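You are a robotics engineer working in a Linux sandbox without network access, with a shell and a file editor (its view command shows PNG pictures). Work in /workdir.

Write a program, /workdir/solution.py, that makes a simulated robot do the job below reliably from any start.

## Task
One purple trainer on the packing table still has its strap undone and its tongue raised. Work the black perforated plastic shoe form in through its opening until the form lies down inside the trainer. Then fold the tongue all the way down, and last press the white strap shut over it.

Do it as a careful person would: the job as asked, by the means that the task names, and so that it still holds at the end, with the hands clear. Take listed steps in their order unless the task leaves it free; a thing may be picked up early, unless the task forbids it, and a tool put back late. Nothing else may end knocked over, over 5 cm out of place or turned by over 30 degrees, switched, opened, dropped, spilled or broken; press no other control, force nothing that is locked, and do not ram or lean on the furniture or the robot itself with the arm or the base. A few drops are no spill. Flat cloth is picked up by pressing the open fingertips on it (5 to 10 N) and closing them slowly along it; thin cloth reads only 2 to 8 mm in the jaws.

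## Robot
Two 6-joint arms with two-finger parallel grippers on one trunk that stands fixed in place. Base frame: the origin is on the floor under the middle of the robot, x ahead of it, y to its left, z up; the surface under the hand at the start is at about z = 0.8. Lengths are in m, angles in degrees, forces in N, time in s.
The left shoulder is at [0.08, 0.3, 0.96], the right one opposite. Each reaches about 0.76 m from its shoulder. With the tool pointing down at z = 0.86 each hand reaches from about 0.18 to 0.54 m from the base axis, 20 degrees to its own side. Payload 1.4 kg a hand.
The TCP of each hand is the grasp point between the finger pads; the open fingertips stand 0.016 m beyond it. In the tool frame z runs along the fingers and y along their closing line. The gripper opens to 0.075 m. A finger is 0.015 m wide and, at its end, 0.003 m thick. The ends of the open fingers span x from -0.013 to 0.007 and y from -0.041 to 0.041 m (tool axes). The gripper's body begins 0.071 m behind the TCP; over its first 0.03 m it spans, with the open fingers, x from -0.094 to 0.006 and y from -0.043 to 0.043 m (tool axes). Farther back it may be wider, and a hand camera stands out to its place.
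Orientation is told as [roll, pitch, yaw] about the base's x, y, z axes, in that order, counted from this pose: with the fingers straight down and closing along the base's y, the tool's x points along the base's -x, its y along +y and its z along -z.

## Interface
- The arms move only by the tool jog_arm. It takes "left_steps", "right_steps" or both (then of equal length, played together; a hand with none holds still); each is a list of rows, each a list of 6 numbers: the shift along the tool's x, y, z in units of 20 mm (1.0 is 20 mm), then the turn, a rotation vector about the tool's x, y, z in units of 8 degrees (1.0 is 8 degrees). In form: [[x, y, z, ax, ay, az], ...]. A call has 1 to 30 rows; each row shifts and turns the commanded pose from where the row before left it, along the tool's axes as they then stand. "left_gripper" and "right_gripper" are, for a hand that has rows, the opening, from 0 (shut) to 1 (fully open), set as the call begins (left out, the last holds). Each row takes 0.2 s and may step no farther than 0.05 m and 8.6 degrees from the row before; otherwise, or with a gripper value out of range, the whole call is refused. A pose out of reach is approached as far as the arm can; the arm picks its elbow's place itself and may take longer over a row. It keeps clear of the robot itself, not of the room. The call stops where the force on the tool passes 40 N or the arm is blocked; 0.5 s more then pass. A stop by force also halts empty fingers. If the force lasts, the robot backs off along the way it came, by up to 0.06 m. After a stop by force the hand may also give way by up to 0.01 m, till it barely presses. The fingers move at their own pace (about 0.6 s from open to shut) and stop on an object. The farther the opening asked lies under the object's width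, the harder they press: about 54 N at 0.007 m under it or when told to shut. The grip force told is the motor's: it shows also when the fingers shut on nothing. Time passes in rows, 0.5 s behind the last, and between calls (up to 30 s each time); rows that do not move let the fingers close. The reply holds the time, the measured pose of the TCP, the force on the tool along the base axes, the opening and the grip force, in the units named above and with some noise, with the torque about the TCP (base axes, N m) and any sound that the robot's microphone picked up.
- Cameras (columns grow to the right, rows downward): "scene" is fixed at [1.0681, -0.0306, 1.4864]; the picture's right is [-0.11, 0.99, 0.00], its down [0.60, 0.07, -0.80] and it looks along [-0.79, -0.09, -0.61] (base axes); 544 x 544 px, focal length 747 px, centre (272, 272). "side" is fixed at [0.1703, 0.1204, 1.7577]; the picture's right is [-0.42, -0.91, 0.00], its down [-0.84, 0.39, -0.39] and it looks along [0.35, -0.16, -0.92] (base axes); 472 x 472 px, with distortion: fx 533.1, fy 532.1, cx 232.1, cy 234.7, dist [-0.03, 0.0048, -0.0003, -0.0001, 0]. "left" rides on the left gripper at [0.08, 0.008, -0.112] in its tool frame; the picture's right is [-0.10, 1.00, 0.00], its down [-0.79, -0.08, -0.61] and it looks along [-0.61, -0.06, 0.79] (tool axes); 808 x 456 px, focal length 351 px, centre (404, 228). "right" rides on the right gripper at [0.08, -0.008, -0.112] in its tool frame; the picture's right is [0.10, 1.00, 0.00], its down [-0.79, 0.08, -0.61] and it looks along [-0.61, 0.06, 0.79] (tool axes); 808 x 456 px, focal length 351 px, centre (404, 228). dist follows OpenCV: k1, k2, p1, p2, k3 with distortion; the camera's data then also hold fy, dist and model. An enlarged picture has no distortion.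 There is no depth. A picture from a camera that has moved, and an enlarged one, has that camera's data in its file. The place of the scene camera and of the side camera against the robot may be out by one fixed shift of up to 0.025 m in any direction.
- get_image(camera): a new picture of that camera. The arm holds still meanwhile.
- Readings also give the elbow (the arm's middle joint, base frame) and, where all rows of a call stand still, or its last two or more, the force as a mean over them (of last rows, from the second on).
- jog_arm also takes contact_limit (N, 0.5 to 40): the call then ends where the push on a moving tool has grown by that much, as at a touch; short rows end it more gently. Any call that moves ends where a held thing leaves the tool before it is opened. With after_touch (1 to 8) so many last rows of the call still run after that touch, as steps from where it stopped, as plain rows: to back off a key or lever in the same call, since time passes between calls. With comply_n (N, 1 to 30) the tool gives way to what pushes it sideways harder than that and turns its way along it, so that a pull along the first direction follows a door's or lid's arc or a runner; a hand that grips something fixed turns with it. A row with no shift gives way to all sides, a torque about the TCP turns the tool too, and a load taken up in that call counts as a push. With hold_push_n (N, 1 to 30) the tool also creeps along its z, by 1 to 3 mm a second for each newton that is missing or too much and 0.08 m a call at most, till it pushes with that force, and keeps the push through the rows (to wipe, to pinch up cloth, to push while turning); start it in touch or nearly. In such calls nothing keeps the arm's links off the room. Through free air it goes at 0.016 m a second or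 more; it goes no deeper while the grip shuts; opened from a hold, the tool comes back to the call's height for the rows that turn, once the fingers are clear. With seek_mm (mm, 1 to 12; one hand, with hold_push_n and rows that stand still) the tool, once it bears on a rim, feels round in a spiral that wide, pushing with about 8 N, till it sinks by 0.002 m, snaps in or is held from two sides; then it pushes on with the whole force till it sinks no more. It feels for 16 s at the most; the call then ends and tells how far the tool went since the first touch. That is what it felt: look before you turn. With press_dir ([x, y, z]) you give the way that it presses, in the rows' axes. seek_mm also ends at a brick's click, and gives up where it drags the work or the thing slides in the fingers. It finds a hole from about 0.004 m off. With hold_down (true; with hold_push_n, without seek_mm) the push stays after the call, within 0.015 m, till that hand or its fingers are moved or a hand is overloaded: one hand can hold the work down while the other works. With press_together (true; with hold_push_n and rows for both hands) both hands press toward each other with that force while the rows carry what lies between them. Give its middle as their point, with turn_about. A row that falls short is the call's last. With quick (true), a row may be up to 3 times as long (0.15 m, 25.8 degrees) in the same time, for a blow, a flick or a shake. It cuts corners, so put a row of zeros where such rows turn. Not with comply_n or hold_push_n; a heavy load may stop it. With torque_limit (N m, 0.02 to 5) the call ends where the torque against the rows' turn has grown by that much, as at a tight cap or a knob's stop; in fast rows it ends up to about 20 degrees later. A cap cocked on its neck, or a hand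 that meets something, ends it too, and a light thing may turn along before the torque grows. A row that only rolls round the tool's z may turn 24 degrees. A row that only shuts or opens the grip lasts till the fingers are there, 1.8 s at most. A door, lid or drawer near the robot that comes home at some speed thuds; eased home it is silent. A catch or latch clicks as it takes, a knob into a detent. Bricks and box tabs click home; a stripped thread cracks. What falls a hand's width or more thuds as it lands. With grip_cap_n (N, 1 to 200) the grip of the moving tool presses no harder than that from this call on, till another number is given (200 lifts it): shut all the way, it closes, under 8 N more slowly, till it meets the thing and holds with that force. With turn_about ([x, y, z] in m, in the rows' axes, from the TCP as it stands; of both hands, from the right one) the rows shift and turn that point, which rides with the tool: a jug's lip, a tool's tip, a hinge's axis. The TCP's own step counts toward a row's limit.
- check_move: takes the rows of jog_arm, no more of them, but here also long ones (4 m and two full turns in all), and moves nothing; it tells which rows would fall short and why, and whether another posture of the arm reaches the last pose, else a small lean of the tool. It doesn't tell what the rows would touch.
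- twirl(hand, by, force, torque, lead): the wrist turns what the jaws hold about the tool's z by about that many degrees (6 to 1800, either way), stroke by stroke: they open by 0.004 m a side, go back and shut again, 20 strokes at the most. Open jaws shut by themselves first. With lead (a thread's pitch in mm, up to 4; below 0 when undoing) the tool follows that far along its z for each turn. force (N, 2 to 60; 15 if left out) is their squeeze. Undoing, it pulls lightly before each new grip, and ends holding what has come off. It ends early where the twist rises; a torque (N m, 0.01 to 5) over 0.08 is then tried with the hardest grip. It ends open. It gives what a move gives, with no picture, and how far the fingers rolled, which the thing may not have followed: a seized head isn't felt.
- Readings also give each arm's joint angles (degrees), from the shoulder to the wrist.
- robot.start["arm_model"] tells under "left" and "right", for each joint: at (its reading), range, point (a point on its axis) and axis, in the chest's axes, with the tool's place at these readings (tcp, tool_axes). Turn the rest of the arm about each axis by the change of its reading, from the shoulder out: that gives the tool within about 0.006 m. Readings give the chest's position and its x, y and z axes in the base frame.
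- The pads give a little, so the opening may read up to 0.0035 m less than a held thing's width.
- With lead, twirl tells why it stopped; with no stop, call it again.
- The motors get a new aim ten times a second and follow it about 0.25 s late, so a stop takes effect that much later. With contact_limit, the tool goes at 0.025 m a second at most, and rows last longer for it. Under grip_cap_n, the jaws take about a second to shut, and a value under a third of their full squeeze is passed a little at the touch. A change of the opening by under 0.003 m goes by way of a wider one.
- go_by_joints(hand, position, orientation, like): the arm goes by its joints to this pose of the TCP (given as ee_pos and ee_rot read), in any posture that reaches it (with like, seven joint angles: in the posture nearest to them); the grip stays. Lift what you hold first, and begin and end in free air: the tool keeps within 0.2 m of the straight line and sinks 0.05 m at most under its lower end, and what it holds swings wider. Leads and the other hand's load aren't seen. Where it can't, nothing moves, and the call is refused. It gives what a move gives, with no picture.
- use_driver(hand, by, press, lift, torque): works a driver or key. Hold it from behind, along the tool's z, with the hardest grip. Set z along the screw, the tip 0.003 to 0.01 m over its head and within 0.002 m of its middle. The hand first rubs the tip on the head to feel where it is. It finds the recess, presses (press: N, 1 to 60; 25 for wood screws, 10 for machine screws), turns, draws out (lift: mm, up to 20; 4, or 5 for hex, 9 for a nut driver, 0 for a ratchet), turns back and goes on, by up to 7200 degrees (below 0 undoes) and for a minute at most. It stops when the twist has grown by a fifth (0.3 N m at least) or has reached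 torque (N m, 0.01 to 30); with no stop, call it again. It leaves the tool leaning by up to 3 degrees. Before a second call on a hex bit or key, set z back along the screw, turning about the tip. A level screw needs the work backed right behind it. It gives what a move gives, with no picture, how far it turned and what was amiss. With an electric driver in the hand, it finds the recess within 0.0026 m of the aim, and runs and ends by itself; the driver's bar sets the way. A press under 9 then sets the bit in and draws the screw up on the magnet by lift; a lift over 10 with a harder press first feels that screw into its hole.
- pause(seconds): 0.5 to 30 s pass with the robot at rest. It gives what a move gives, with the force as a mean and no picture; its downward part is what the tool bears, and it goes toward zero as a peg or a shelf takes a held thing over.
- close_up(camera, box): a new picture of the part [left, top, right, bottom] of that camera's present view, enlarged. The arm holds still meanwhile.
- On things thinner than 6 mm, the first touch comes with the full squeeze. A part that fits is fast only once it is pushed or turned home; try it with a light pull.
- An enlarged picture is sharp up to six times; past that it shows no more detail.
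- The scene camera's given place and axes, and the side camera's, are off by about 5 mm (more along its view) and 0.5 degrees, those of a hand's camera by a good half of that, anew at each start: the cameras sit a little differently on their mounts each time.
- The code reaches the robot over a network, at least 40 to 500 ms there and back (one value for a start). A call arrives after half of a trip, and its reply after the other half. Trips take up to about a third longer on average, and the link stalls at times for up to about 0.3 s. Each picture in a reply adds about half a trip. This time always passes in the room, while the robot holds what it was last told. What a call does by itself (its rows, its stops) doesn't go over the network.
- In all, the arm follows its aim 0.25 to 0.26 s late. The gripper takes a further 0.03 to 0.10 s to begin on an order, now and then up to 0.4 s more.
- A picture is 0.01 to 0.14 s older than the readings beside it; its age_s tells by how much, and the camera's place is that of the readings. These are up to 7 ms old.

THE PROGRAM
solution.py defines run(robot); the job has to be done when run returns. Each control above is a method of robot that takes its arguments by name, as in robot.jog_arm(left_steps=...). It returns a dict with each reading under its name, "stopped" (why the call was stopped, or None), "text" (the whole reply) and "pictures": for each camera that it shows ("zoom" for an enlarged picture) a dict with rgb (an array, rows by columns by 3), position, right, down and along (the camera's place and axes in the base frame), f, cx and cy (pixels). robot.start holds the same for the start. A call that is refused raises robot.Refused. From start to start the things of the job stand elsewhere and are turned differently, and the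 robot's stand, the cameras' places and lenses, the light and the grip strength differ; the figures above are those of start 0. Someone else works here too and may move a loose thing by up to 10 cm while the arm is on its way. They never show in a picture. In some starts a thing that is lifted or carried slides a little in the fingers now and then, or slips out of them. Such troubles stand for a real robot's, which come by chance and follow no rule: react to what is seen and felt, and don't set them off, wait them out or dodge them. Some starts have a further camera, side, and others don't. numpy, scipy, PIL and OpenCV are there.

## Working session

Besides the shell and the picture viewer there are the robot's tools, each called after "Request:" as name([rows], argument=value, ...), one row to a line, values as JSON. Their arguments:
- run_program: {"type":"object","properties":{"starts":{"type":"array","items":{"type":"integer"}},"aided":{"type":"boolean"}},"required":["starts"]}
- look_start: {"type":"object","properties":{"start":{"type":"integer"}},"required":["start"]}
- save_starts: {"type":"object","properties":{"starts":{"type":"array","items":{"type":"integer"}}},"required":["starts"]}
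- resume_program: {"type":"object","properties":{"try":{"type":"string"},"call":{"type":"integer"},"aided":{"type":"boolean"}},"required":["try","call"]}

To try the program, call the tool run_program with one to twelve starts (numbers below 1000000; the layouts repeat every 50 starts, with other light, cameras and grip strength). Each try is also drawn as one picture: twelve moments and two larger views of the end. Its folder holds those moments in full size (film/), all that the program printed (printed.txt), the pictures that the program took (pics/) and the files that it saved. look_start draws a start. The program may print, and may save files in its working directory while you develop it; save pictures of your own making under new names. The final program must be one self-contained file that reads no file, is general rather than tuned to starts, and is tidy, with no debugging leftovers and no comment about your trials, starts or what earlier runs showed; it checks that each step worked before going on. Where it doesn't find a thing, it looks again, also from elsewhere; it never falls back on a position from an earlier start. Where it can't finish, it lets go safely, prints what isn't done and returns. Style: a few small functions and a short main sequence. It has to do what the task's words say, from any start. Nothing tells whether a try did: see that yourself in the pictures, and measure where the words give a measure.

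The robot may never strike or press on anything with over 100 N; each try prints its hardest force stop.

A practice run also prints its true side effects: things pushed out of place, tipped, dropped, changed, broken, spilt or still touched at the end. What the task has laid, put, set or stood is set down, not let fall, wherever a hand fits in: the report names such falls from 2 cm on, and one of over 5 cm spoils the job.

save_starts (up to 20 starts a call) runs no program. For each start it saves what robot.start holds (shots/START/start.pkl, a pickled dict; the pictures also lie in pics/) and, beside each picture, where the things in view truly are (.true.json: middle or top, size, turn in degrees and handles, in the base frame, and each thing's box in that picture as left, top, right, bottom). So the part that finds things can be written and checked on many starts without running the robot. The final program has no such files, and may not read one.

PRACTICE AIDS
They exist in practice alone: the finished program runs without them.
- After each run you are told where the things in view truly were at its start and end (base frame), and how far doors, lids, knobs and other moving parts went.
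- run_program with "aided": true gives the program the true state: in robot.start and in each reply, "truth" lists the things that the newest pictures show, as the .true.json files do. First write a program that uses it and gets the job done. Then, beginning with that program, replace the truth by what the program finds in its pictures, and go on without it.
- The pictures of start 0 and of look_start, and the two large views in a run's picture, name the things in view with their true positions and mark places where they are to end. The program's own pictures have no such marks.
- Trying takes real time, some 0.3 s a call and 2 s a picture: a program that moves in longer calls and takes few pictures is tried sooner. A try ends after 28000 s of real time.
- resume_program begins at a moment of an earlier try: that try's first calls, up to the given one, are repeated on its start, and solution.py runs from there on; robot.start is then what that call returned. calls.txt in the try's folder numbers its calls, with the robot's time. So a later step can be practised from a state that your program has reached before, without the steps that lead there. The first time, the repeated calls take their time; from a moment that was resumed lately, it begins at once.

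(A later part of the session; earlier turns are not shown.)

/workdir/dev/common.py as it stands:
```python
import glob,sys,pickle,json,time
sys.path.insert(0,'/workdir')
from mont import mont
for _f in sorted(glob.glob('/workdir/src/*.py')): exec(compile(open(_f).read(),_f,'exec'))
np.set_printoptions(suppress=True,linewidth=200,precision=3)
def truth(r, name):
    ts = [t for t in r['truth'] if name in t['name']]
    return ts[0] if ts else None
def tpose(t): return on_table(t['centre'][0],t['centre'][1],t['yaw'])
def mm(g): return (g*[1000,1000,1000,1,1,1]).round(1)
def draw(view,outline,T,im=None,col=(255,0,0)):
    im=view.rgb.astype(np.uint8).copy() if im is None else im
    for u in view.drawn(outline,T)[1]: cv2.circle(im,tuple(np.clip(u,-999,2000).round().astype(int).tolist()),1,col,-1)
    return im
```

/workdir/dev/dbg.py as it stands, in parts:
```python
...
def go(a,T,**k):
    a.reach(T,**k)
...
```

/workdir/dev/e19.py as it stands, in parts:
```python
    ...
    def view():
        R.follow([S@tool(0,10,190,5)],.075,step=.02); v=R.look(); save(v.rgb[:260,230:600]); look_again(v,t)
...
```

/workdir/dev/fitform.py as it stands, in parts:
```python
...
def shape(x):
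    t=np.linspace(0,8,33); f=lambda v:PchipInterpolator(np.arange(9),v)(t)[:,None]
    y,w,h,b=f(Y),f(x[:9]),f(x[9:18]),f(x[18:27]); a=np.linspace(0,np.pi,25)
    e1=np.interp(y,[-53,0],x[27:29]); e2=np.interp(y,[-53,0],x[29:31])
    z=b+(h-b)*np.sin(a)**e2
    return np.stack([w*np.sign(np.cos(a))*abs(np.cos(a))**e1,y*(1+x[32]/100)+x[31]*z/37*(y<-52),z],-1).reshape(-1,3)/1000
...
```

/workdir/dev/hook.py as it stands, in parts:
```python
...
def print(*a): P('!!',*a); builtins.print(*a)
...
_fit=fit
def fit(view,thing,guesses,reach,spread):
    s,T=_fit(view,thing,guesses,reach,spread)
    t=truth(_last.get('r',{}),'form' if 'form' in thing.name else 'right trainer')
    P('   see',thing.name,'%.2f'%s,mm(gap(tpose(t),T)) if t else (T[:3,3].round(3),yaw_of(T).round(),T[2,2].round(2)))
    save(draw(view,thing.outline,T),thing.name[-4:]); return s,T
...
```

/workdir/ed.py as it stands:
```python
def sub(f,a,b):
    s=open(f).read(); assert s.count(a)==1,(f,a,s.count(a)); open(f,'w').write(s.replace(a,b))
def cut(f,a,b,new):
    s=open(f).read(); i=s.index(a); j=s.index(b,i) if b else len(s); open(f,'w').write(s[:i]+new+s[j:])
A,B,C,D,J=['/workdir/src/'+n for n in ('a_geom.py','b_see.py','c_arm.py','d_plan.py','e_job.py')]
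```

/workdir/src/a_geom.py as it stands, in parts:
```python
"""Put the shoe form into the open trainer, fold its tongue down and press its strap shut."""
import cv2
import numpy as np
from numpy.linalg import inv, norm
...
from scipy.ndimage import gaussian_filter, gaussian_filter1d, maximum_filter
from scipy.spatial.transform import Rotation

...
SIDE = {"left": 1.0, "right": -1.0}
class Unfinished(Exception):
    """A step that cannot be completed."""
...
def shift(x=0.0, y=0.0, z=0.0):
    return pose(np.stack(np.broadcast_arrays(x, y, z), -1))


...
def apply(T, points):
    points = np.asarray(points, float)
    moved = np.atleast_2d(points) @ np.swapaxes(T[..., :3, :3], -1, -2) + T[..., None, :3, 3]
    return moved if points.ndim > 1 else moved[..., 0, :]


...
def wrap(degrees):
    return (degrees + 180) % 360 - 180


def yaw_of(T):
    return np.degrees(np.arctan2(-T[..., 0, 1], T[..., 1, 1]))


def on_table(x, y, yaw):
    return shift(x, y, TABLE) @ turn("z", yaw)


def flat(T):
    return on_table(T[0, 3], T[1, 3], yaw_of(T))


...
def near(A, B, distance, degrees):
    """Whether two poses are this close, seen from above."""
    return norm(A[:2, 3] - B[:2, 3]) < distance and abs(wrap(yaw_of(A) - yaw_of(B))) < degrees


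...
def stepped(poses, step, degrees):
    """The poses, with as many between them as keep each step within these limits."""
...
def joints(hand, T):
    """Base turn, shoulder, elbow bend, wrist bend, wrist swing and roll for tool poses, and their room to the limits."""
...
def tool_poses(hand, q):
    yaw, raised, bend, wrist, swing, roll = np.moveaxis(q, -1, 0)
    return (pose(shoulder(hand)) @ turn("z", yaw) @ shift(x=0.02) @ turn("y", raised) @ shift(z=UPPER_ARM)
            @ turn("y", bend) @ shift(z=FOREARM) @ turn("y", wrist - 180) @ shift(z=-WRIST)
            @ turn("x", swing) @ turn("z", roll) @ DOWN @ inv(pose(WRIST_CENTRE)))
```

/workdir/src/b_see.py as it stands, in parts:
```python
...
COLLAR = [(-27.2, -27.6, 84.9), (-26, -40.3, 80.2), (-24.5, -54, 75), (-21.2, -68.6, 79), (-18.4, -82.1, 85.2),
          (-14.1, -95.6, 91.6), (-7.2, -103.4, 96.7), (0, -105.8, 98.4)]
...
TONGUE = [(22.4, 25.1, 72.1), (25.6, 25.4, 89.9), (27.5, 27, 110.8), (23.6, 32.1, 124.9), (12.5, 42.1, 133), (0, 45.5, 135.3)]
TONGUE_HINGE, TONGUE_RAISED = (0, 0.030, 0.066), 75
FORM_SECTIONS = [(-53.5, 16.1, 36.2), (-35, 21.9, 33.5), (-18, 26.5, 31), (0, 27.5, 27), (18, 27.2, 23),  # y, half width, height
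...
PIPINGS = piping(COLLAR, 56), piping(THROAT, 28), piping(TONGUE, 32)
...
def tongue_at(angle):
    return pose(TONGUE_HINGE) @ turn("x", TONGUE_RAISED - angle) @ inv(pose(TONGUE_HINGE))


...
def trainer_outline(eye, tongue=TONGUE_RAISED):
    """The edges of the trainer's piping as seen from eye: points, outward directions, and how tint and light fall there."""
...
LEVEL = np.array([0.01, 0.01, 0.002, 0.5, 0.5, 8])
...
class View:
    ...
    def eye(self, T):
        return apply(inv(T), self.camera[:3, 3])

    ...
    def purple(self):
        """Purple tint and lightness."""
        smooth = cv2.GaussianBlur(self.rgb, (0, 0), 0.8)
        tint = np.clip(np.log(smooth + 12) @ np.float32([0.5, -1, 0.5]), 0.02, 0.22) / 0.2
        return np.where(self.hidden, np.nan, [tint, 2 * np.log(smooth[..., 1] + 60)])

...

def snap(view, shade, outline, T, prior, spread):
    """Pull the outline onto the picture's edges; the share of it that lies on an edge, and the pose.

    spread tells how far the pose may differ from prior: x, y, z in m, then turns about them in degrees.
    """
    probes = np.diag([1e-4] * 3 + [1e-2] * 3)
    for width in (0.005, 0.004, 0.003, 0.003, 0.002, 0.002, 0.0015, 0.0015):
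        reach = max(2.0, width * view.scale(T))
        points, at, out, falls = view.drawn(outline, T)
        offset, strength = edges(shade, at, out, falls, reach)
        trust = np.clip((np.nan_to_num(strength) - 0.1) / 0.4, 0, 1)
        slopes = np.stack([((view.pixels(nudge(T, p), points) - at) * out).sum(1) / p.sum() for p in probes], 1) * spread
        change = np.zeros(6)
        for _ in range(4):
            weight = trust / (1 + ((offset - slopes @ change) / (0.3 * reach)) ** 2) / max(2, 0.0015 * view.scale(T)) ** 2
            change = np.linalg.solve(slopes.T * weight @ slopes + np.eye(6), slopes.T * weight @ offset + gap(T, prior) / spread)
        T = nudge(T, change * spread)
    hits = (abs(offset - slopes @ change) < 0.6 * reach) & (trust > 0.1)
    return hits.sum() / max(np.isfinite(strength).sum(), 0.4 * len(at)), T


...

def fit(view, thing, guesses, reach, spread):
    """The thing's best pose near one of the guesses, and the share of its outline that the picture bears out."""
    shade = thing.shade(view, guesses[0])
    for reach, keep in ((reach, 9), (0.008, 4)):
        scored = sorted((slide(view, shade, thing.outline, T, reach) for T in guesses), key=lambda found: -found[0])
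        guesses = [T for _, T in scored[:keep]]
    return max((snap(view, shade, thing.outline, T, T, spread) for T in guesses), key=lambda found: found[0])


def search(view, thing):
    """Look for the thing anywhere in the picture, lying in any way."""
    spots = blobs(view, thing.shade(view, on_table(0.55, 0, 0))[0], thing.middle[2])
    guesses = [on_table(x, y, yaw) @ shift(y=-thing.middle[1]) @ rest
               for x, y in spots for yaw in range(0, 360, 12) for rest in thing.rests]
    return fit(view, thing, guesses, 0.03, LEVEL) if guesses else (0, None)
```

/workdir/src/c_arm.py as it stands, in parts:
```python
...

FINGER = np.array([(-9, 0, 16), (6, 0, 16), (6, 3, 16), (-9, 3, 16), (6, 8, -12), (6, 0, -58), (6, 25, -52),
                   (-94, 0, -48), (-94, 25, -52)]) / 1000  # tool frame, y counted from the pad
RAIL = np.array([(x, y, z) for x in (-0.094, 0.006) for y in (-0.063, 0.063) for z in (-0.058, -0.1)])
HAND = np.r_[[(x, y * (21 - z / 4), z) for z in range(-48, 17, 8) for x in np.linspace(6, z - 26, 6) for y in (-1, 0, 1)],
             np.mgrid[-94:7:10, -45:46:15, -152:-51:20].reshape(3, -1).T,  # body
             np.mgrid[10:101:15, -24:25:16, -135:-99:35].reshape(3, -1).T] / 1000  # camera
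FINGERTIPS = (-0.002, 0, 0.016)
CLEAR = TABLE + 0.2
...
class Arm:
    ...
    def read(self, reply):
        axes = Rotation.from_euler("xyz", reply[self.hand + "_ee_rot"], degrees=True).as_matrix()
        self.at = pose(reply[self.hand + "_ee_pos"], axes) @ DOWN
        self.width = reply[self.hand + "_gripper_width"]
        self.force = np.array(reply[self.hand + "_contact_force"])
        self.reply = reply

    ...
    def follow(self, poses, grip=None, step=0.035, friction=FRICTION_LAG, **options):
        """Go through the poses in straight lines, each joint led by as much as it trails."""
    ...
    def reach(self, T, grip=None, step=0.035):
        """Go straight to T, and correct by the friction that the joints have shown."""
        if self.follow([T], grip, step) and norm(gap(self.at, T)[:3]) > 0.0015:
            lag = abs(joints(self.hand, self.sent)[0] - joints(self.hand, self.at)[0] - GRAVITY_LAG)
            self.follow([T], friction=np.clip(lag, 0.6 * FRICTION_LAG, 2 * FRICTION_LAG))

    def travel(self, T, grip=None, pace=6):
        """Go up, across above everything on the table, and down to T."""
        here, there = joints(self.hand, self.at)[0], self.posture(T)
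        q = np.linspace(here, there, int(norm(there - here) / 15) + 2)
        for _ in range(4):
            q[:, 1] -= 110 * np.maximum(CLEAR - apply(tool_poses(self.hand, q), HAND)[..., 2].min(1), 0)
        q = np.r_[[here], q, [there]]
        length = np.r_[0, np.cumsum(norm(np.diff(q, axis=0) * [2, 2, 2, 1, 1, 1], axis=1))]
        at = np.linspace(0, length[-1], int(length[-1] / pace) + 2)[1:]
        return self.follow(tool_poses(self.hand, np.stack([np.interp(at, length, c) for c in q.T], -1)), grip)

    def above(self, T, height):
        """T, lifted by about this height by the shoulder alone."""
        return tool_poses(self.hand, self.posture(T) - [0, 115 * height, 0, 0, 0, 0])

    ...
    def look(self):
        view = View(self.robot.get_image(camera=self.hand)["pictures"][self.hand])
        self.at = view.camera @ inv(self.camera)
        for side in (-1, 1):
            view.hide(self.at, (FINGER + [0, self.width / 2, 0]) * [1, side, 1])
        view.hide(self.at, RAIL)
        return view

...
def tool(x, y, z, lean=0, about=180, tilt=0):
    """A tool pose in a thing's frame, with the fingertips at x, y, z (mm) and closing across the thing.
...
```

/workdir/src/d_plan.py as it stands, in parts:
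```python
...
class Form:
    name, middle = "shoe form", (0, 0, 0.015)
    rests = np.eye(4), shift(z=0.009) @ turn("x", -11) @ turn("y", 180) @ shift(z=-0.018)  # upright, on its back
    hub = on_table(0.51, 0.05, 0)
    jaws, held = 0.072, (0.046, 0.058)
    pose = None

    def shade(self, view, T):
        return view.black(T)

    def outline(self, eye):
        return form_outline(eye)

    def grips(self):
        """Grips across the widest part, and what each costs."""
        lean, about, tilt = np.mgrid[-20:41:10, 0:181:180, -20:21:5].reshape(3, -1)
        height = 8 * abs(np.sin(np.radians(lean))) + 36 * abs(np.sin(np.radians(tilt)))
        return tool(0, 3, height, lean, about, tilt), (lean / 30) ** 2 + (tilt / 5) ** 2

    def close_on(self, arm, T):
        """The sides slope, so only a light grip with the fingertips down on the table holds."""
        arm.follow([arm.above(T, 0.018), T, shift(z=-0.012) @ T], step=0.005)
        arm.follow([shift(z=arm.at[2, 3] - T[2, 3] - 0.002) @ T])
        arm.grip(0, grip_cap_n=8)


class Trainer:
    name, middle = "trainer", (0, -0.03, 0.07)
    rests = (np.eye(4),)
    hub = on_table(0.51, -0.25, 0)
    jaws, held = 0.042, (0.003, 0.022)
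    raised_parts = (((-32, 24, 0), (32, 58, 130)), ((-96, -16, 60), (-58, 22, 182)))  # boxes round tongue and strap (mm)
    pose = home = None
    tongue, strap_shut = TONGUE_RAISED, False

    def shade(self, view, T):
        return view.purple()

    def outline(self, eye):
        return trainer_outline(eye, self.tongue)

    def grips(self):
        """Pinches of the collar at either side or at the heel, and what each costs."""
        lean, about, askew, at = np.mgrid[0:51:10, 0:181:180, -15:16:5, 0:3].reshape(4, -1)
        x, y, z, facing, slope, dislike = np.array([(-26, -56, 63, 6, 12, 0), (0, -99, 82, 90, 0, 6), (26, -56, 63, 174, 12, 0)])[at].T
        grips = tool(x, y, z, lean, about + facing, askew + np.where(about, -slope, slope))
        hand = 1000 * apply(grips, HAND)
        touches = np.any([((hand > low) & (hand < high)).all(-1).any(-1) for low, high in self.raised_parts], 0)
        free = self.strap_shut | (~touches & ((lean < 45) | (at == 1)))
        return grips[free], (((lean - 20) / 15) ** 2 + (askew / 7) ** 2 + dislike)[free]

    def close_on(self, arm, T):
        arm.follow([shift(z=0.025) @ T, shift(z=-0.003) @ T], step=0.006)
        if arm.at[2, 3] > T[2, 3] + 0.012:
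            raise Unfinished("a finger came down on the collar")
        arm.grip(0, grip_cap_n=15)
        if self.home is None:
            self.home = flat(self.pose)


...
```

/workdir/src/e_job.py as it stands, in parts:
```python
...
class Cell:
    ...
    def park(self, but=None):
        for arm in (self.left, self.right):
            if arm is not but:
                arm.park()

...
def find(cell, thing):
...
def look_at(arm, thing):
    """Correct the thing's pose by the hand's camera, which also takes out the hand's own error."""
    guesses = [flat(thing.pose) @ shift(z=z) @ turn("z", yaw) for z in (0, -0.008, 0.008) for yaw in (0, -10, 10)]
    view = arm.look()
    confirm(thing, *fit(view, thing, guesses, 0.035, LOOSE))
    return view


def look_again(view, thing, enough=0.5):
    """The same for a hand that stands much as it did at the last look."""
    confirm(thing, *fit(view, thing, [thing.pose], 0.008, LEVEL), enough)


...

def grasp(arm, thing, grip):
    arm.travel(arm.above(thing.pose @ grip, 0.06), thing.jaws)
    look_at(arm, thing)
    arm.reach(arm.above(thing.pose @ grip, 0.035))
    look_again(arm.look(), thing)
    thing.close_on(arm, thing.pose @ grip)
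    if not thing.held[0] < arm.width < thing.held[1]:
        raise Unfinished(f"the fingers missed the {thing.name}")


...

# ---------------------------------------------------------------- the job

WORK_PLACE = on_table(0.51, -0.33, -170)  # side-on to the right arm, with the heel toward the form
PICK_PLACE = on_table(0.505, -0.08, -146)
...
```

```bash
cd /workdir && python3 - <<'E'
from ed import *
sub(A,"from scipy.spatial.transform import Rotation","from scipy.spatial import ConvexHull\nfrom scipy.spatial.transform import Rotation")
sub(A,'''import cv2
''','''from itertools import product

import cv2
''')
cut(C,"FINGER = ","FINGERTIPS =",'''FINGER = np.array([(-9, 0, 16), (6, 0, 16), (6, 3, 16), (-9, 3, 16), (6, 8, -12), (6, 0, -58), (6, 25, -52),
                   (-94, 0, -48), (-94, 25, -52)]) / 1000  # tool frame, y counted from the pad
RAIL, BODY, CAMERA = (np.array([*product(*box)]) / 1000 for box in (
    ((-94, 6), (-63, 63), (-58, -100)), ((-94, 6), (-45, 45), (-100, -180)), ((6, 100), (-24, 24), (-100, -135))))
HAND = [np.concatenate([(FINGER + [0, 0.021, 0]) * [1, side, 1] for side in (-1, 1)]), RAIL, BODY, CAMERA]
''')
sub(C,"apply(tool_poses(self.hand, q), HAND)","apply(tool_poses(self.hand, q), np.concatenate(HAND))")
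s=open(C).read().rstrip('\n')+'''


def clearance(T, points):
    """How far the hand at T stays from the points."""
    local = apply(inv(T), points)
    faces = [ConvexHull(part).equations for part in HAND]
    return np.min([(local @ face[:, :3].T + face[:, 3]).max(-1).min(-1) for face in faces], 0)


'''
open(C,'w').write(s)
sub(B,"TONGUE_HINGE, TONGUE_RAISED =","OPEN_STRAP = [(x, y, z) for x, z in ((-55, 75), (-66, 100), (-72, 120), (-87, 145), (-80, 174)) for y in (-11, 17)]\nHEEL = [(-7, -100, 99), (0, -102, 101), (7, -100, 99)]\nTONGUE_HINGE, TONGUE_RAISED =")
sub(B,"def snap(view, shade, outline, T, prior, spread):","def snap(view, shade, outline, T, spread, least):")
sub(B,'''    spread tells how far the pose may differ from prior: x, y, z in m, then turns about them in degrees.
    """
    probes =''','''    spread tells how far the pose may differ from T: x, y, z in m, then turns about them in degrees.
    least is the part of the outline that has to be in view for a full share.
    """
    prior, probes = T,''')
sub(B,"0.4 * len(at)), T","least * len(at)), T")
sub(B,"def fit(view, thing, guesses, reach, spread):","def fit(view, thing, guesses, reach, spread, least=0.4):")
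sub(B,"thing.outline, T, T, spread) for","thing.outline, T, spread, least) for")
sub(B,"guesses, 0.03, LEVEL) if","guesses, 0.03, LEVEL, 0.95) if")
sub('/workdir/dev/hook.py',"""def fit(view,thing,guesses,reach,spread):
    s,T=_fit(view,thing,guesses,reach,spread)""","""def fit(view,thing,guesses,reach,spread,least=.4):
    s,T=_fit(view,thing,guesses,reach,spread,least)""")
cut(D,"    def close_on(self, arm, T):",None,'''    def close_on(self, arm, T):
        """The sides slope, so only a light grip with the fingertips down on the table holds."""
        arm.follow([arm.above(T, 0.018), T, shift(z=-0.014) @ T], step=0.005)
        arm.follow([shift(z=arm.at[2, 3] - T[2, 3] - 0.001) @ T])
        arm.grip(0.04, grip_cap_n=4)


class Trainer:
    name, middle = "trainer", (0, -0.03, 0.07)
    rests = (np.eye(4),)
    hub = on_table(0.52, -0.25, 0)
    jaws, held = 0.04, (0.003, 0.022)
    pose = home = None
    tongue, strap_shut = TONGUE_RAISED, False

    def shade(self, view, T):
        return view.purple()

    def outline(self, eye):
        return trainer_outline(eye, self.tongue)

    def grips(self):
        """Pinches along either side of the collar that keep clear of tongue, strap and heel, and what each costs."""
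        lean, about, askew, side, y = np.mgrid[0:56:5, 0:181:180, -20:21:5, -1:2:2, -80:-31:8].reshape(5, -1)
        rim_x, rim_y, rim_z = np.transpose(COLLAR[::-1])
        grips = tool(side * (2 - np.interp(y, rim_y, rim_x)), y, np.interp(y, rim_y, rim_z) - 12,
                     lean, about + side * y / 7, askew + side * np.where(about, 12, -12))
        others = np.array(HEEL if self.strap_shut else HEEL + OPEN_STRAP) / 1000
        free = clearance(grips, np.r_[apply(tongue_at(self.tongue), PIPINGS[2][0]), others])
        cost = ((lean - 20) / 20) ** 2 + (askew / 8) ** 2 + ((y + 52) / 25) ** 2 + (0.008 / np.maximum(free, 0.001)) ** 2
        return grips[free > 0.002], cost[free > 0.002]

    def close_on(self, arm, T):
        arm.follow([shift(z=0.025) @ T, shift(z=-0.003) @ T], step=0.006)
        if arm.at[2, 3] > T[2, 3] + 0.012:
            raise Unfinished("a finger came down on the trainer")
        arm.grip(0, grip_cap_n=15)
        if self.home is None:
            self.home = flat(self.pose)


def share_out(fits, cost):
    """Divide a path among grips, given where each fits: the total cost, the first grip and the step where it lets go."""
    total, onward, end = 0, np.full(len(cost), np.inf), np.zeros(len(cost), int)
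    for step in range(fits.shape[1] - 1, 0, -1):
        total = min(total, 100 * (fits.shape[1] - 1 - step))
        end[total < onward] = step
        onward = np.where(fits[:, step] & fits[:, step - 1], np.minimum(onward, total) + cost / 30, np.inf)
        total = (onward + cost).min() + 3
    first = (onward + cost).argmin()
    return total, first, end[first]


def plan_slide(thing, goal):
    """The hand, grip and path for the first leg of the thing's way to the goal; it is turned at its hub, where there is room."""
    start, (grips, cost) = flat(thing.pose), thing.grips()
    shorter, plans = wrap(yaw_of(goal) - yaw_of(start)), []
    for angle in (shorter, shorter - np.copysign(360, shorter)):
        turning = on_table(*thing.hub[:2, 3], yaw_of(start) + np.linspace(0, angle, 4))
        path = stepped([start, goal] if near(start, goal, 0.06, 30) else [start, *turning, goal], 0.015, 6)
        room = np.concatenate([joints(hand, path @ grips[:, None])[1] for hand in SIDE])
        total, first, end = share_out(room > 8, np.tile(cost, 2))
        plans.append((total + len(path) / 20, list(SIDE)[first // len(grips)], grips[first % len(grips)], path[:end + 1]))
    total, *plan = min(plans, key=lambda plan: plan[0])
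    if np.isinf(total):
        raise Unfinished(f"the {thing.name} is out of reach")
    return plan


''')
sub(D,"jaws, held = 0.072, (0.046, 0.058)","jaws, held = 0.072, (0.043, 0.06)")
cut(J,"def grasp(","# ---------------------------------------------------------------- the job",'''def drag(arm, thing, grip, path):
    """Take hold of the thing, slide it along the path and let go."""
    arm.travel(arm.above(thing.pose @ grip, 0.06), thing.jaws)
    look_at(arm, thing)
    arm.reach(arm.above(thing.pose @ grip, 0.035))
    look_again(arm.look(), thing)
    thing.close_on(arm, thing.pose @ grip)
    held, hold = inv(arm.at) @ thing.pose, inv(flat(thing.pose)) @ arm.at
    if thing.held[0] < arm.width < thing.held[1]:
        arm.follow(path[1:] @ hold, step=0.02)
    thing.pose = arm.at @ held
    arm.grip(thing.jaws, grip_cap_n=200)
    arm.follow([arm.above(arm.at, 0.05)], step=0.01)
    look_at(arm, thing)


def bring(cell, thing, goal, distance, degrees):
    """Slide the thing over the table till it is this close to the goal."""
    if thing.pose is None:
        find(cell, thing)
    for _ in range(6):
        if near(thing.pose, goal, distance, degrees):
            return
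        hand, grip, path = plan_slide(thing, goal)
        arm = getattr(cell, hand)
        cell.park(but=arm)
        drag(arm, thing, grip, path)
    raise Unfinished(f"the {thing.name} does not get to its place")


''')
E
cat > dev/t8.py <<'E'
exec(open('dev/common.py').read())
def seq(t,a,b):
    t.pose=a; s=''
    for k in range(5):
        if near(t.pose,b,.02,8): break
        try: h,G,path=plan_slide(t,b)
        except Unfinished: return s+'X'
        gs,c=t.grips(); cost=c[abs(gs-G).sum((1,2)).argmin()]
        s+=h[0]+('%d'%min(9,cost) if cost>=3 else ''); t.pose=path[-1]
    return s
f=Form()
for x,y in ((.42,.05),(.56,0),(.61,0),(.61,.26),(.66,.1),(.62,-.15)):
    print('%.2f %5.2f'%(x,y),''.join(' %-6s'%seq(f,on_table(x,y,yaw),PICK_PLACE) for yaw in range(-180,180,30)))
t=Trainer(); t0=time.time()
for shut in (0,1):
  t.strap_shut=shut; t.tongue=0 if shut else 75; g=Trainer.grips(t); t.grips=lambda:g; print(len(g[1]))
  for x,y in ((.45,-.1),(.52,-.03),(.57,-.15),(.6,-.05),(.62,-.2),(.645,-.12),(.66,-.05)):
    print('%.2f %5.2f'%(x,y),''.join(' %-6s'%seq(t,*[on_table(x,y,yaw),WORK_PLACE][::1-2*shut]) for yaw in range(-180,180,30)))
print(time.time()-t0)
E
python3 dev/t8.py
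```

```text
0.42  0.05  l      l      l      l      l      lr     ll     ll     ll     ll     ll     lr    
0.56  0.00  l      l      l      l      l      rl     ll     ll     ll     rl     rl     rl    
0.61  0.00  l9l    l      l      l      rl     rl     l9l    ll     ll     rl     rl     rl    
0.61  0.26  l4l    l      l      l      l      ll     l4l    ll     ll     ll     ll     ll    
0.66  0.10  l9l    l5     l      l      l5l    X      l9ll   llr    ll     ll     l5l    X     
0.62 -0.15  r5l    r5l    rl     rl     rl     rl     r5l    r5ll   rl     rl     rl     rl    
1227
0.45 -0.10  r      r      r      r      r      r      r      r      r      r      r      r     
0.52 -0.03  r      r      r      r      r      r      rr     rr     rr     rr     r      r     
0.57 -0.15  r      r      r      r      r      r      rr     rr     rr     r      r      r     
0.60 -0.05  lr     lr     r      r      r      r      rr     r6r    r6r    r6r    r4     r3r   
0.62 -0.20  r      r      r      r      r      r      rr     rr     rr     r      r      r     
0.65 -0.12  r6r    r3     r      r      r      r      rr     X      r6r    X      r7r    r5    
0.66 -0.05  X      lr     r      r      r      rr     r5r    X      X      X      X      r9r   
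354
0.45 -0.10  r      r      r      r      r      r      r3     r      r      r      r      r     
0.52 -0.03  r3     r      r      r      r      r      r3     rr     rr     rr3    r3     r3    
0.57 -0.15  r3     r      r      r      r      r      rr     rr     rr     r3     r3     r3    
0.60 -0.05  r9     rl     r      r      r      r      rr     rr9    rr9    rr9    rr9X   rr9   
0.62 -0.20  r6     r      r      r      r      r      rr     rr6    rr5    rr9    r5     r5    
0.65 -0.12  r9     r6     r      r      r      rr     rr4    rr9    rr9    rr9X   rr9X   rr9   
0.66 -0.05  r9X    rrrrr  r6     r      r      rr4    rr9    rr9X   rr9X   rr9r9r9r9 rr9r9r9r9 rr9X  
18.345328092575073
```

```bash
cd /workdir && wc -l src/*.py && cat src/a_geom.py src/b_see.py
```

```text
  130 src/a_geom.py
  202 src/b_see.py
  120 src/c_arm.py
   90 src/d_plan.py
  221 src/e_job.py
  763 total
"""Put the shoe form into the open trainer, fold its tongue down and press its strap shut."""
from itertools import product

import cv2
import numpy as np
from numpy.linalg import inv, norm
from scipy.interpolate import CubicSpline, PchipInterpolator
from scipy.ndimage import gaussian_filter, gaussian_filter1d, maximum_filter
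from scipy.spatial import ConvexHull
from scipy.spatial.transform import Rotation

TABLE = 0.8
SIDE = {"left": 1.0, "right": -1.0}


class Unfinished(Exception):
    """A step that cannot be completed."""


# ---------------------------------------------------------------- poses (4 x 4 matrices)

def pose(place=(0, 0, 0), axes=np.eye(3)):
    place, axes = np.asarray(place, float), np.asarray(axes)
    T = np.zeros(np.broadcast_shapes(place.shape[:-1], axes.shape[:-2]) + (4, 4))
    T[..., :3, :3], T[..., :3, 3], T[..., 3, 3] = axes, place, 1
    return T


def shift(x=0.0, y=0.0, z=0.0):
    return pose(np.stack(np.broadcast_arrays(x, y, z), -1))


def spin(vector):
    vector = np.asarray(vector, float)
    axes = Rotation.from_rotvec(vector.reshape(-1, 3), degrees=True).as_matrix()
    return pose(axes=axes.reshape(vector.shape[:-1] + (3, 3)))


def turn(axis, degrees):
    return spin(np.multiply.outer(degrees, np.eye(3)["xyz".index(axis)]))


def apply(T, points):
    points = np.asarray(points, float)
    moved = np.atleast_2d(points) @ np.swapaxes(T[..., :3, :3], -1, -2) + T[..., None, :3, 3]
    return moved if points.ndim > 1 else moved[..., 0, :]


def unit(v):
    return v / (norm(v, axis=-1, keepdims=True) + 1e-12)


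def wrap(degrees):
    return (degrees + 180) % 360 - 180


def yaw_of(T):
    return np.degrees(np.arctan2(-T[..., 0, 1], T[..., 1, 1]))


def on_table(x, y, yaw):
    return shift(x, y, TABLE) @ turn("z", yaw)


def flat(T):
    return on_table(T[0, 3], T[1, 3], yaw_of(T))


def gap(A, B):
    """Shift (m) and rotation vector (degrees), in base axes, that lead from pose A to pose B."""
    return np.r_[B[:3, 3] - A[:3, 3], Rotation.from_matrix(B[:3, :3] @ A[:3, :3].T).as_rotvec(degrees=True)]


def near(A, B, distance, degrees):
    """Whether two poses are this close, seen from above."""
    return norm(A[:2, 3] - B[:2, 3]) < distance and abs(wrap(yaw_of(A) - yaw_of(B))) < degrees


def nudge(T, by):
    return pose(T[:3, 3] + by[:3], (spin(by[3:]) @ T)[:3, :3])


def stepped(poses, step, degrees):
    """The poses, with as many between them as keep each step within these limits."""
    line = [poses[0]]
    for A, B in zip(poses, poses[1:]):
        way = gap(A, B)
        count = int(max(norm(way[:3]) / step, norm(way[3:]) / degrees)) + 1
        line += [nudge(A, way * k / count) for k in range(1, count + 1)]
    return np.array(line)


# ---------------------------------------------------------------- the arm's kinematics

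DOWN = np.diag([-1.0, 1.0, -1.0, 1.0])
UPPER_ARM, FOREARM, WRIST = 0.264, 0.2523, 0.074
WRIST_CENTRE = (-0.0441, 0.0, -0.1662)  # tool frame
JOINT_LOW = np.array([-120, -88, 0, -74.2, -88, -118])
JOINT_HIGH = np.array([120, 118, 161, 101.7, 88, 118])


def shoulder(hand):
    return np.array([0.06, 0.3 * SIDE[hand], 0.96])


def joints(hand, T):
    """Base turn, shoulder, elbow bend, wrist bend, wrist swing and roll for tool poses, and their room to the limits."""
    w = apply(T, WRIST_CENTRE) - shoulder(hand)
    yaw = np.arctan2(w[..., 1], w[..., 0])
    c, s = np.cos(yaw)[..., None], np.sin(yaw)[..., None]
    outward, sideways = c * T[..., 0, :3] + s * T[..., 1, :3], c * T[..., 1, :3] - s * T[..., 0, :3]
    lean = np.arctan2(outward[..., 2], -T[..., 2, 2])
    r = np.hypot(w[..., 0], w[..., 1]) - 0.02 - WRIST * np.sin(lean)
    h = w[..., 2] + WRIST * np.cos(lean)
    bend = np.arccos(np.clip((r * r + h * h - UPPER_ARM ** 2 - FOREARM ** 2) / (2 * UPPER_ARM * FOREARM), -1, 1))
    raised = np.arctan2(r, h) - np.arctan2(FOREARM * np.sin(bend), UPPER_ARM + FOREARM * np.cos(bend))
    q = np.degrees(np.stack([yaw, raised, bend, np.pi - lean - raised - bend, np.arcsin(np.clip(sideways[..., 2], -1, 1)),
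                             np.arctan2(-sideways[..., 0], sideways[..., 1])], -1))
    room = np.minimum(q - JOINT_LOW, JOINT_HIGH - q)
    room[..., 2] = np.minimum(1000 * (UPPER_ARM + FOREARM - np.hypot(r, h)), JOINT_HIGH[2] - q[..., 2])
    return q, room.min(-1)


def tool_poses(hand, q):
    yaw, raised, bend, wrist, swing, roll = np.moveaxis(q, -1, 0)
    return (pose(shoulder(hand)) @ turn("z", yaw) @ shift(x=0.02) @ turn("y", raised) @ shift(z=UPPER_ARM)
            @ turn("y", bend) @ shift(z=FOREARM) @ turn("y", wrist - 180) @ shift(z=-WRIST)
            @ turn("x", swing) @ turn("z", roll) @ DOWN @ inv(pose(WRIST_CENTRE)))


# ---------------------------------------------------------------- shapes (mm; x right, y to the toe, z up from the sole)

COLLAR = [(-27.2, -27.6, 84.9), (-26, -40.3, 80.2), (-24.5, -54, 75), (-21.2, -68.6, 79), (-18.4, -82.1, 85.2),
          (-14.1, -95.6, 91.6), (-7.2, -103.4, 96.7), (0, -105.8, 98.4)]
THROAT = [(27.7, -21.9, 84), (26.5, -8.3, 77.7), (23.1, 5.2, 71.9), (16.5, 18.2, 67.9), (8.1, 25.3, 66.5), (0, 27.5, 67)]
TONGUE = [(22.4, 25.1, 72.1), (25.6, 25.4, 89.9), (27.5, 27, 110.8), (23.6, 32.1, 124.9), (12.5, 42.1, 133), (0, 45.5, 135.3)]
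OPEN_STRAP = [(x, y, z) for x, z in ((-55, 75), (-66, 100), (-72, 120), (-87, 145), (-80, 174)) for y in (-11, 17)]
HEEL = [(-7, -100, 99), (0, -102, 101), (7, -100, 99)]
TONGUE_HINGE, TONGUE_RAISED = (0, 0.030, 0.066), 75
FORM_SECTIONS = [(-53.5, 16.1, 36.2), (-35, 21.9, 33.5), (-18, 26.5, 31), (0, 27.5, 27), (18, 27.2, 23),  # y, half width, height
                 (33.3, 24, 19.3), (43.4, 19, 15.3), (50.5, 10.5, 10.4), (53.5, 3, 2)]


def piping(half, count):
    """Points and tangents along a mirrored curve."""
    knots = np.r_[half, np.multiply(half, [-1, 1, 1])[-2::-1]] / 1000
    curve, at = CubicSpline(np.arange(len(knots)), knots), np.linspace(0, len(knots) - 1, count)
    return curve(at), curve(at, 1)


def form_shell():
    y, width, height = PchipInterpolator(np.arange(9), FORM_SECTIONS)(np.linspace(0, 8, 25)).T[..., None]
    arc = np.linspace(0, np.pi, 21)
    across = np.sign(np.cos(arc)) * abs(np.cos(arc)) ** np.interp(y, [-53, 0], [1, 0.5])
    return np.stack(np.broadcast_arrays(width * across, y, height * np.sin(arc) ** 1.55), -1).reshape(-1, 3) / 1000


PIPINGS = piping(COLLAR, 56), piping(THROAT, 28), piping(TONGUE, 32)
SHELL = form_shell()


def tongue_at(angle):
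    return pose(TONGUE_HINGE) @ turn("x", TONGUE_RAISED - angle) @ inv(pose(TONGUE_HINGE))


def flatten(points, eye, centre):
    """The points as a camera at eye that looks at centre would see them."""
    along = unit(centre - eye)
    return ((points - eye) @ np.linalg.svd(along[None])[2][1:].T / ((points - eye) @ along)[:, None]).astype(np.float32)


def trainer_outline(eye, tongue=TONGUE_RAISED):
    """The edges of the trainer's piping as seen from eye: points, outward directions, and how tint and light fall there."""
    (collar, collar_way), (throat, throat_way), (flap, flap_way) = PIPINGS
    folded = tongue_at(tongue)
    flap, flap_way = apply(folded, flap), flap_way @ folded[:3, :3].T
    line = np.r_[collar, collar, throat, flap]
    part = np.repeat(np.arange(4), [len(collar), len(collar), len(throat), len(flap)])
    out = unit(np.cross(np.r_[collar_way, collar_way, throat_way, flap_way], eye - line))
    out[part == 3] *= np.sign(((flap - flap.mean(0)) * out[part == 3]).sum(1))[:, None]
    padding = np.interp(line[:, 1], [-0.106, -0.1, -0.056, -0.034], [6, 4.7, 4.6, 2.5]) - 2.2 * out[:, 2]
    points = line + np.choose(part, [3.9, -padding, -2.2, 1.5])[:, None] / 1000 * out
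    seen = flatten(points, eye, flap.mean(0))
    cover = cv2.convexHull(np.r_[seen[part == 3], flatten(np.array([TONGUE_HINGE]), eye, flap.mean(0))])
    behind = norm(points - eye, axis=1) > norm(flap - eye, axis=1).min()
    clear = (part == 3) | ~behind | [cv2.pointPolygonTest(cover, spot.tolist(), False) < 0 for spot in seen]
    clear |= apply(inv(folded), eye)[1] < 0.025
    return points[clear], out[clear], np.array([(0.8, 0.6), (0.2, -0.8), (0.2, -0.8), (0.8, 0.6)])[part[clear]]


def form_outline(eye, count=72):
    """The form's silhouette as seen from eye: points, and directions away from it."""
    seen = flatten(SHELL, eye, SHELL.mean(0))
    corners = cv2.convexHull(seen, returnPoints=False)[:, 0]
    corners = np.r_[corners, corners[0]]
    length = np.r_[0, np.cumsum(norm(np.diff(seen[corners], axis=0), axis=1))]
    at = np.linspace(0, length[-1], count, endpoint=False)
    line = np.stack([np.interp(at, length, c) for c in SHELL[corners].T], -1)
    out = unit(np.cross(np.diff(SHELL[corners], axis=0)[np.searchsorted(length, at, "right") - 1], eye - line))
    return line, out * np.sign(((line - SHELL.mean(0)) * out).sum(1))[:, None], np.ones((count, 1))


# ---------------------------------------------------------------- seeing

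LEVEL = np.array([0.01, 0.01, 0.002, 0.5, 0.5, 8])
LOOSE = np.array([0.01, 0.01, 0.01, 3, 3, 5])


class View:
    """One picture with its camera's data."""

    def __init__(self, picture):
        self.rgb = picture["rgb"].astype(np.float32)
        self.camera = pose(picture["position"], np.c_[picture["right"], picture["down"], picture["along"]])
        self.f, self.centre = picture["f"], np.array([picture["cx"], picture["cy"]]) - 0.5
        self.hidden = np.zeros(self.rgb.shape[:2], np.uint8)

    def pixels(self, T, points):
        seen = apply(inv(self.camera) @ T, points)
        return self.f * seen[..., :2] / np.maximum(seen[..., 2:], 0.005) + self.centre

    def eye(self, T):
        return apply(inv(T), self.camera[:3, 3])

    def scale(self, T):
        """Pixels to the metre at T."""
        return self.f / max(apply(inv(self.camera), T[:3, 3])[2], 0.05)

    def hide(self, T, points, margin=7):
        hull = cv2.convexHull(self.pixels(T, points).round().astype(np.int32))
        cv2.fillPoly(self.hidden, [hull], 1)
        cv2.polylines(self.hidden, [hull], True, 1, 2 * margin)

    def purple(self):
        """Purple tint and lightness."""
        smooth = cv2.GaussianBlur(self.rgb, (0, 0), 0.8)
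        tint = np.clip(np.log(smooth + 12) @ np.float32([0.5, -1, 0.5]), 0.02, 0.22) / 0.2
        return np.where(self.hidden, np.nan, [tint, 2 * np.log(smooth[..., 1] + 60)])

    def black(self, T):
        """Darkness, with light spots of the size of the form's holes at T filled in."""
        size = int(0.008 * self.scale(T)) | 1
        light = cv2.GaussianBlur(self.rgb.max(2), (0, 0), 0.7)
        light = cv2.morphologyEx(light, cv2.MORPH_OPEN, cv2.getStructuringElement(cv2.MORPH_ELLIPSE, (size, size)))
        return np.where(self.hidden, np.nan, [-2 * np.log(light + 60)])

    def drawn(self, outline, T):
        points, out, falls = outline(self.eye(T))
        at = self.pixels(T, points)
        return points, at, unit(self.pixels(T, points + 1e-4 * out) - at), falls.T


def sample(shade, spots):
    return np.array([cv2.remap(layer, spots.astype(np.float32), None, cv2.INTER_LINEAR, borderValue=np.nan) for layer in shade])


def slide(view, shade, outline, T, reach):
    """Slide the outline over the picture by up to reach (m); the best score, and the pose that goes with it."""
    points, at, out, falls = view.drawn(outline, T)
    step = max(1.0, 0.002 * view.scale(T))
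    count = int(reach * view.scale(T) / step)
    offsets = step * np.mgrid[-count:count + 1, -count:count + 1].T.reshape(-1, 1, 2)
    inside, outside = (sample(shade, at + side * step * out + offsets) for side in (-1.2, 1.2))
    scores = np.nan_to_num(np.minimum(np.maximum(falls[:, None] * (inside - outside), 0).sum(0) / 0.6, 1), nan=0.2).mean(1)
    middle = apply(T, points.mean(0))
    spot = view.pixels(T, points.mean(0)) + offsets[scores.argmax(), 0]
    ray = view.camera[:3, :3] @ np.r_[(spot - view.centre) / view.f, 1]
    found = view.camera[:3, 3] + ray * (middle[2] - view.camera[2, 3]) / min(ray[2], -0.1)
    return scores.max(), pose(found - middle) @ T


def edges(shade, at, out, falls, reach):
    """Offset (px) and strength of the steepest fall in shade near each outline point; NaN where it is hidden."""
    steps = np.arange(-reach - 3, reach + 3.1, 0.5)
    profile = sample(shade, at[:, None] + steps[:, None] * out[:, None])
    fall = np.nan_to_num(np.maximum(-8 * falls[..., None] * gaussian_filter1d(profile, 2.0, order=1), 0).sum(0))
    best = (fall * np.exp(-0.5 * (steps / reach) ** 2))[:, 1:-1].argmax(1) + 1
    a, b, c = (fall[np.arange(len(at)), best + k] for k in (-1, 0, 1))
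    offset = steps[best] + 0.5 * np.clip(0.5 * (a - c) / (a - 2 * b + c - 1e-9), -1, 1)
    return offset, b + 0 * profile[0, :, len(steps) // 2]


def snap(view, shade, outline, T, spread, least):
    """Pull the outline onto the picture's edges; the share of it that lies on an edge, and the pose.

    spread tells how far the pose may differ from T: x, y, z in m, then turns about them in degrees.
    least is the part of the outline that has to be in view for a full share.
    """
    prior, probes = T, np.diag([1e-4] * 3 + [1e-2] * 3)
    for width in (0.005, 0.004, 0.003, 0.003, 0.002, 0.002, 0.0015, 0.0015):
        reach = max(2.0, width * view.scale(T))
        points, at, out, falls = view.drawn(outline, T)
        offset, strength = edges(shade, at, out, falls, reach)
        trust = np.clip((np.nan_to_num(strength) - 0.1) / 0.4, 0, 1)
        slopes = np.stack([((view.pixels(nudge(T, p), points) - at) * out).sum(1) / p.sum() for p in probes], 1) * spread
        change = np.zeros(6)
        for _ in range(4):
            weight = trust / (1 + ((offset - slopes @ change) / (0.3 * reach)) ** 2) / max(2, 0.0015 * view.scale(T)) ** 2
            change = np.linalg.solve(slopes.T * weight @ slopes + np.eye(6), slopes.T * weight @ offset + gap(T, prior) / spread)
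        T = nudge(T, change * spread)
    hits = (abs(offset - slopes @ change) < 0.6 * reach) & (trust > 0.1)
    return hits.sum() / max(np.isfinite(strength).sum(), least * len(at)), T


def blobs(view, layer, height, count=5):
    """The places on the table's front part where this layer stands out most from what is round it."""
    x, y = np.mgrid[0.33:0.76:0.005, -0.48:0.4:0.005]
    top = sample([layer], view.pixels(np.eye(4), np.stack([x, y, 0 * x + TABLE + height], -1)))[0]
    seen = np.isfinite(top) * 1.0
    near, wide = (gaussian_filter(np.nan_to_num(top), s) / (gaussian_filter(seen, s) + 1e-9) for s in (3.5, 9))
    peaks = (near - wide) * seen
    peaks *= peaks == maximum_filter(peaks, 21)
    return [(x.flat[k], y.flat[k]) for k in np.argsort(-peaks, None)[:count] if peaks.flat[k] > 0.03]


def fit(view, thing, guesses, reach, spread, least=0.4):
    """The thing's best pose near one of the guesses, and the share of its outline that the picture bears out."""
    shade = thing.shade(view, guesses[0])
    for reach, keep in ((reach, 9), (0.008, 4)):
        scored = sorted((slide(view, shade, thing.outline, T, reach) for T in guesses), key=lambda found: -found[0])
        guesses = [T for _, T in scored[:keep]]
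    return max((snap(view, shade, thing.outline, T, spread, least) for T in guesses), key=lambda found: found[0])


def search(view, thing):
    """Look for the thing anywhere in the picture, lying in any way."""
    spots = blobs(view, thing.shade(view, on_table(0.55, 0, 0))[0], thing.middle[2])
    guesses = [on_table(x, y, yaw) @ shift(y=-thing.middle[1]) @ rest
               for x, y in spots for yaw in range(0, 360, 12) for rest in thing.rests]
    return fit(view, thing, guesses, 0.03, LEVEL, 0.95) if guesses else (0, None)
```

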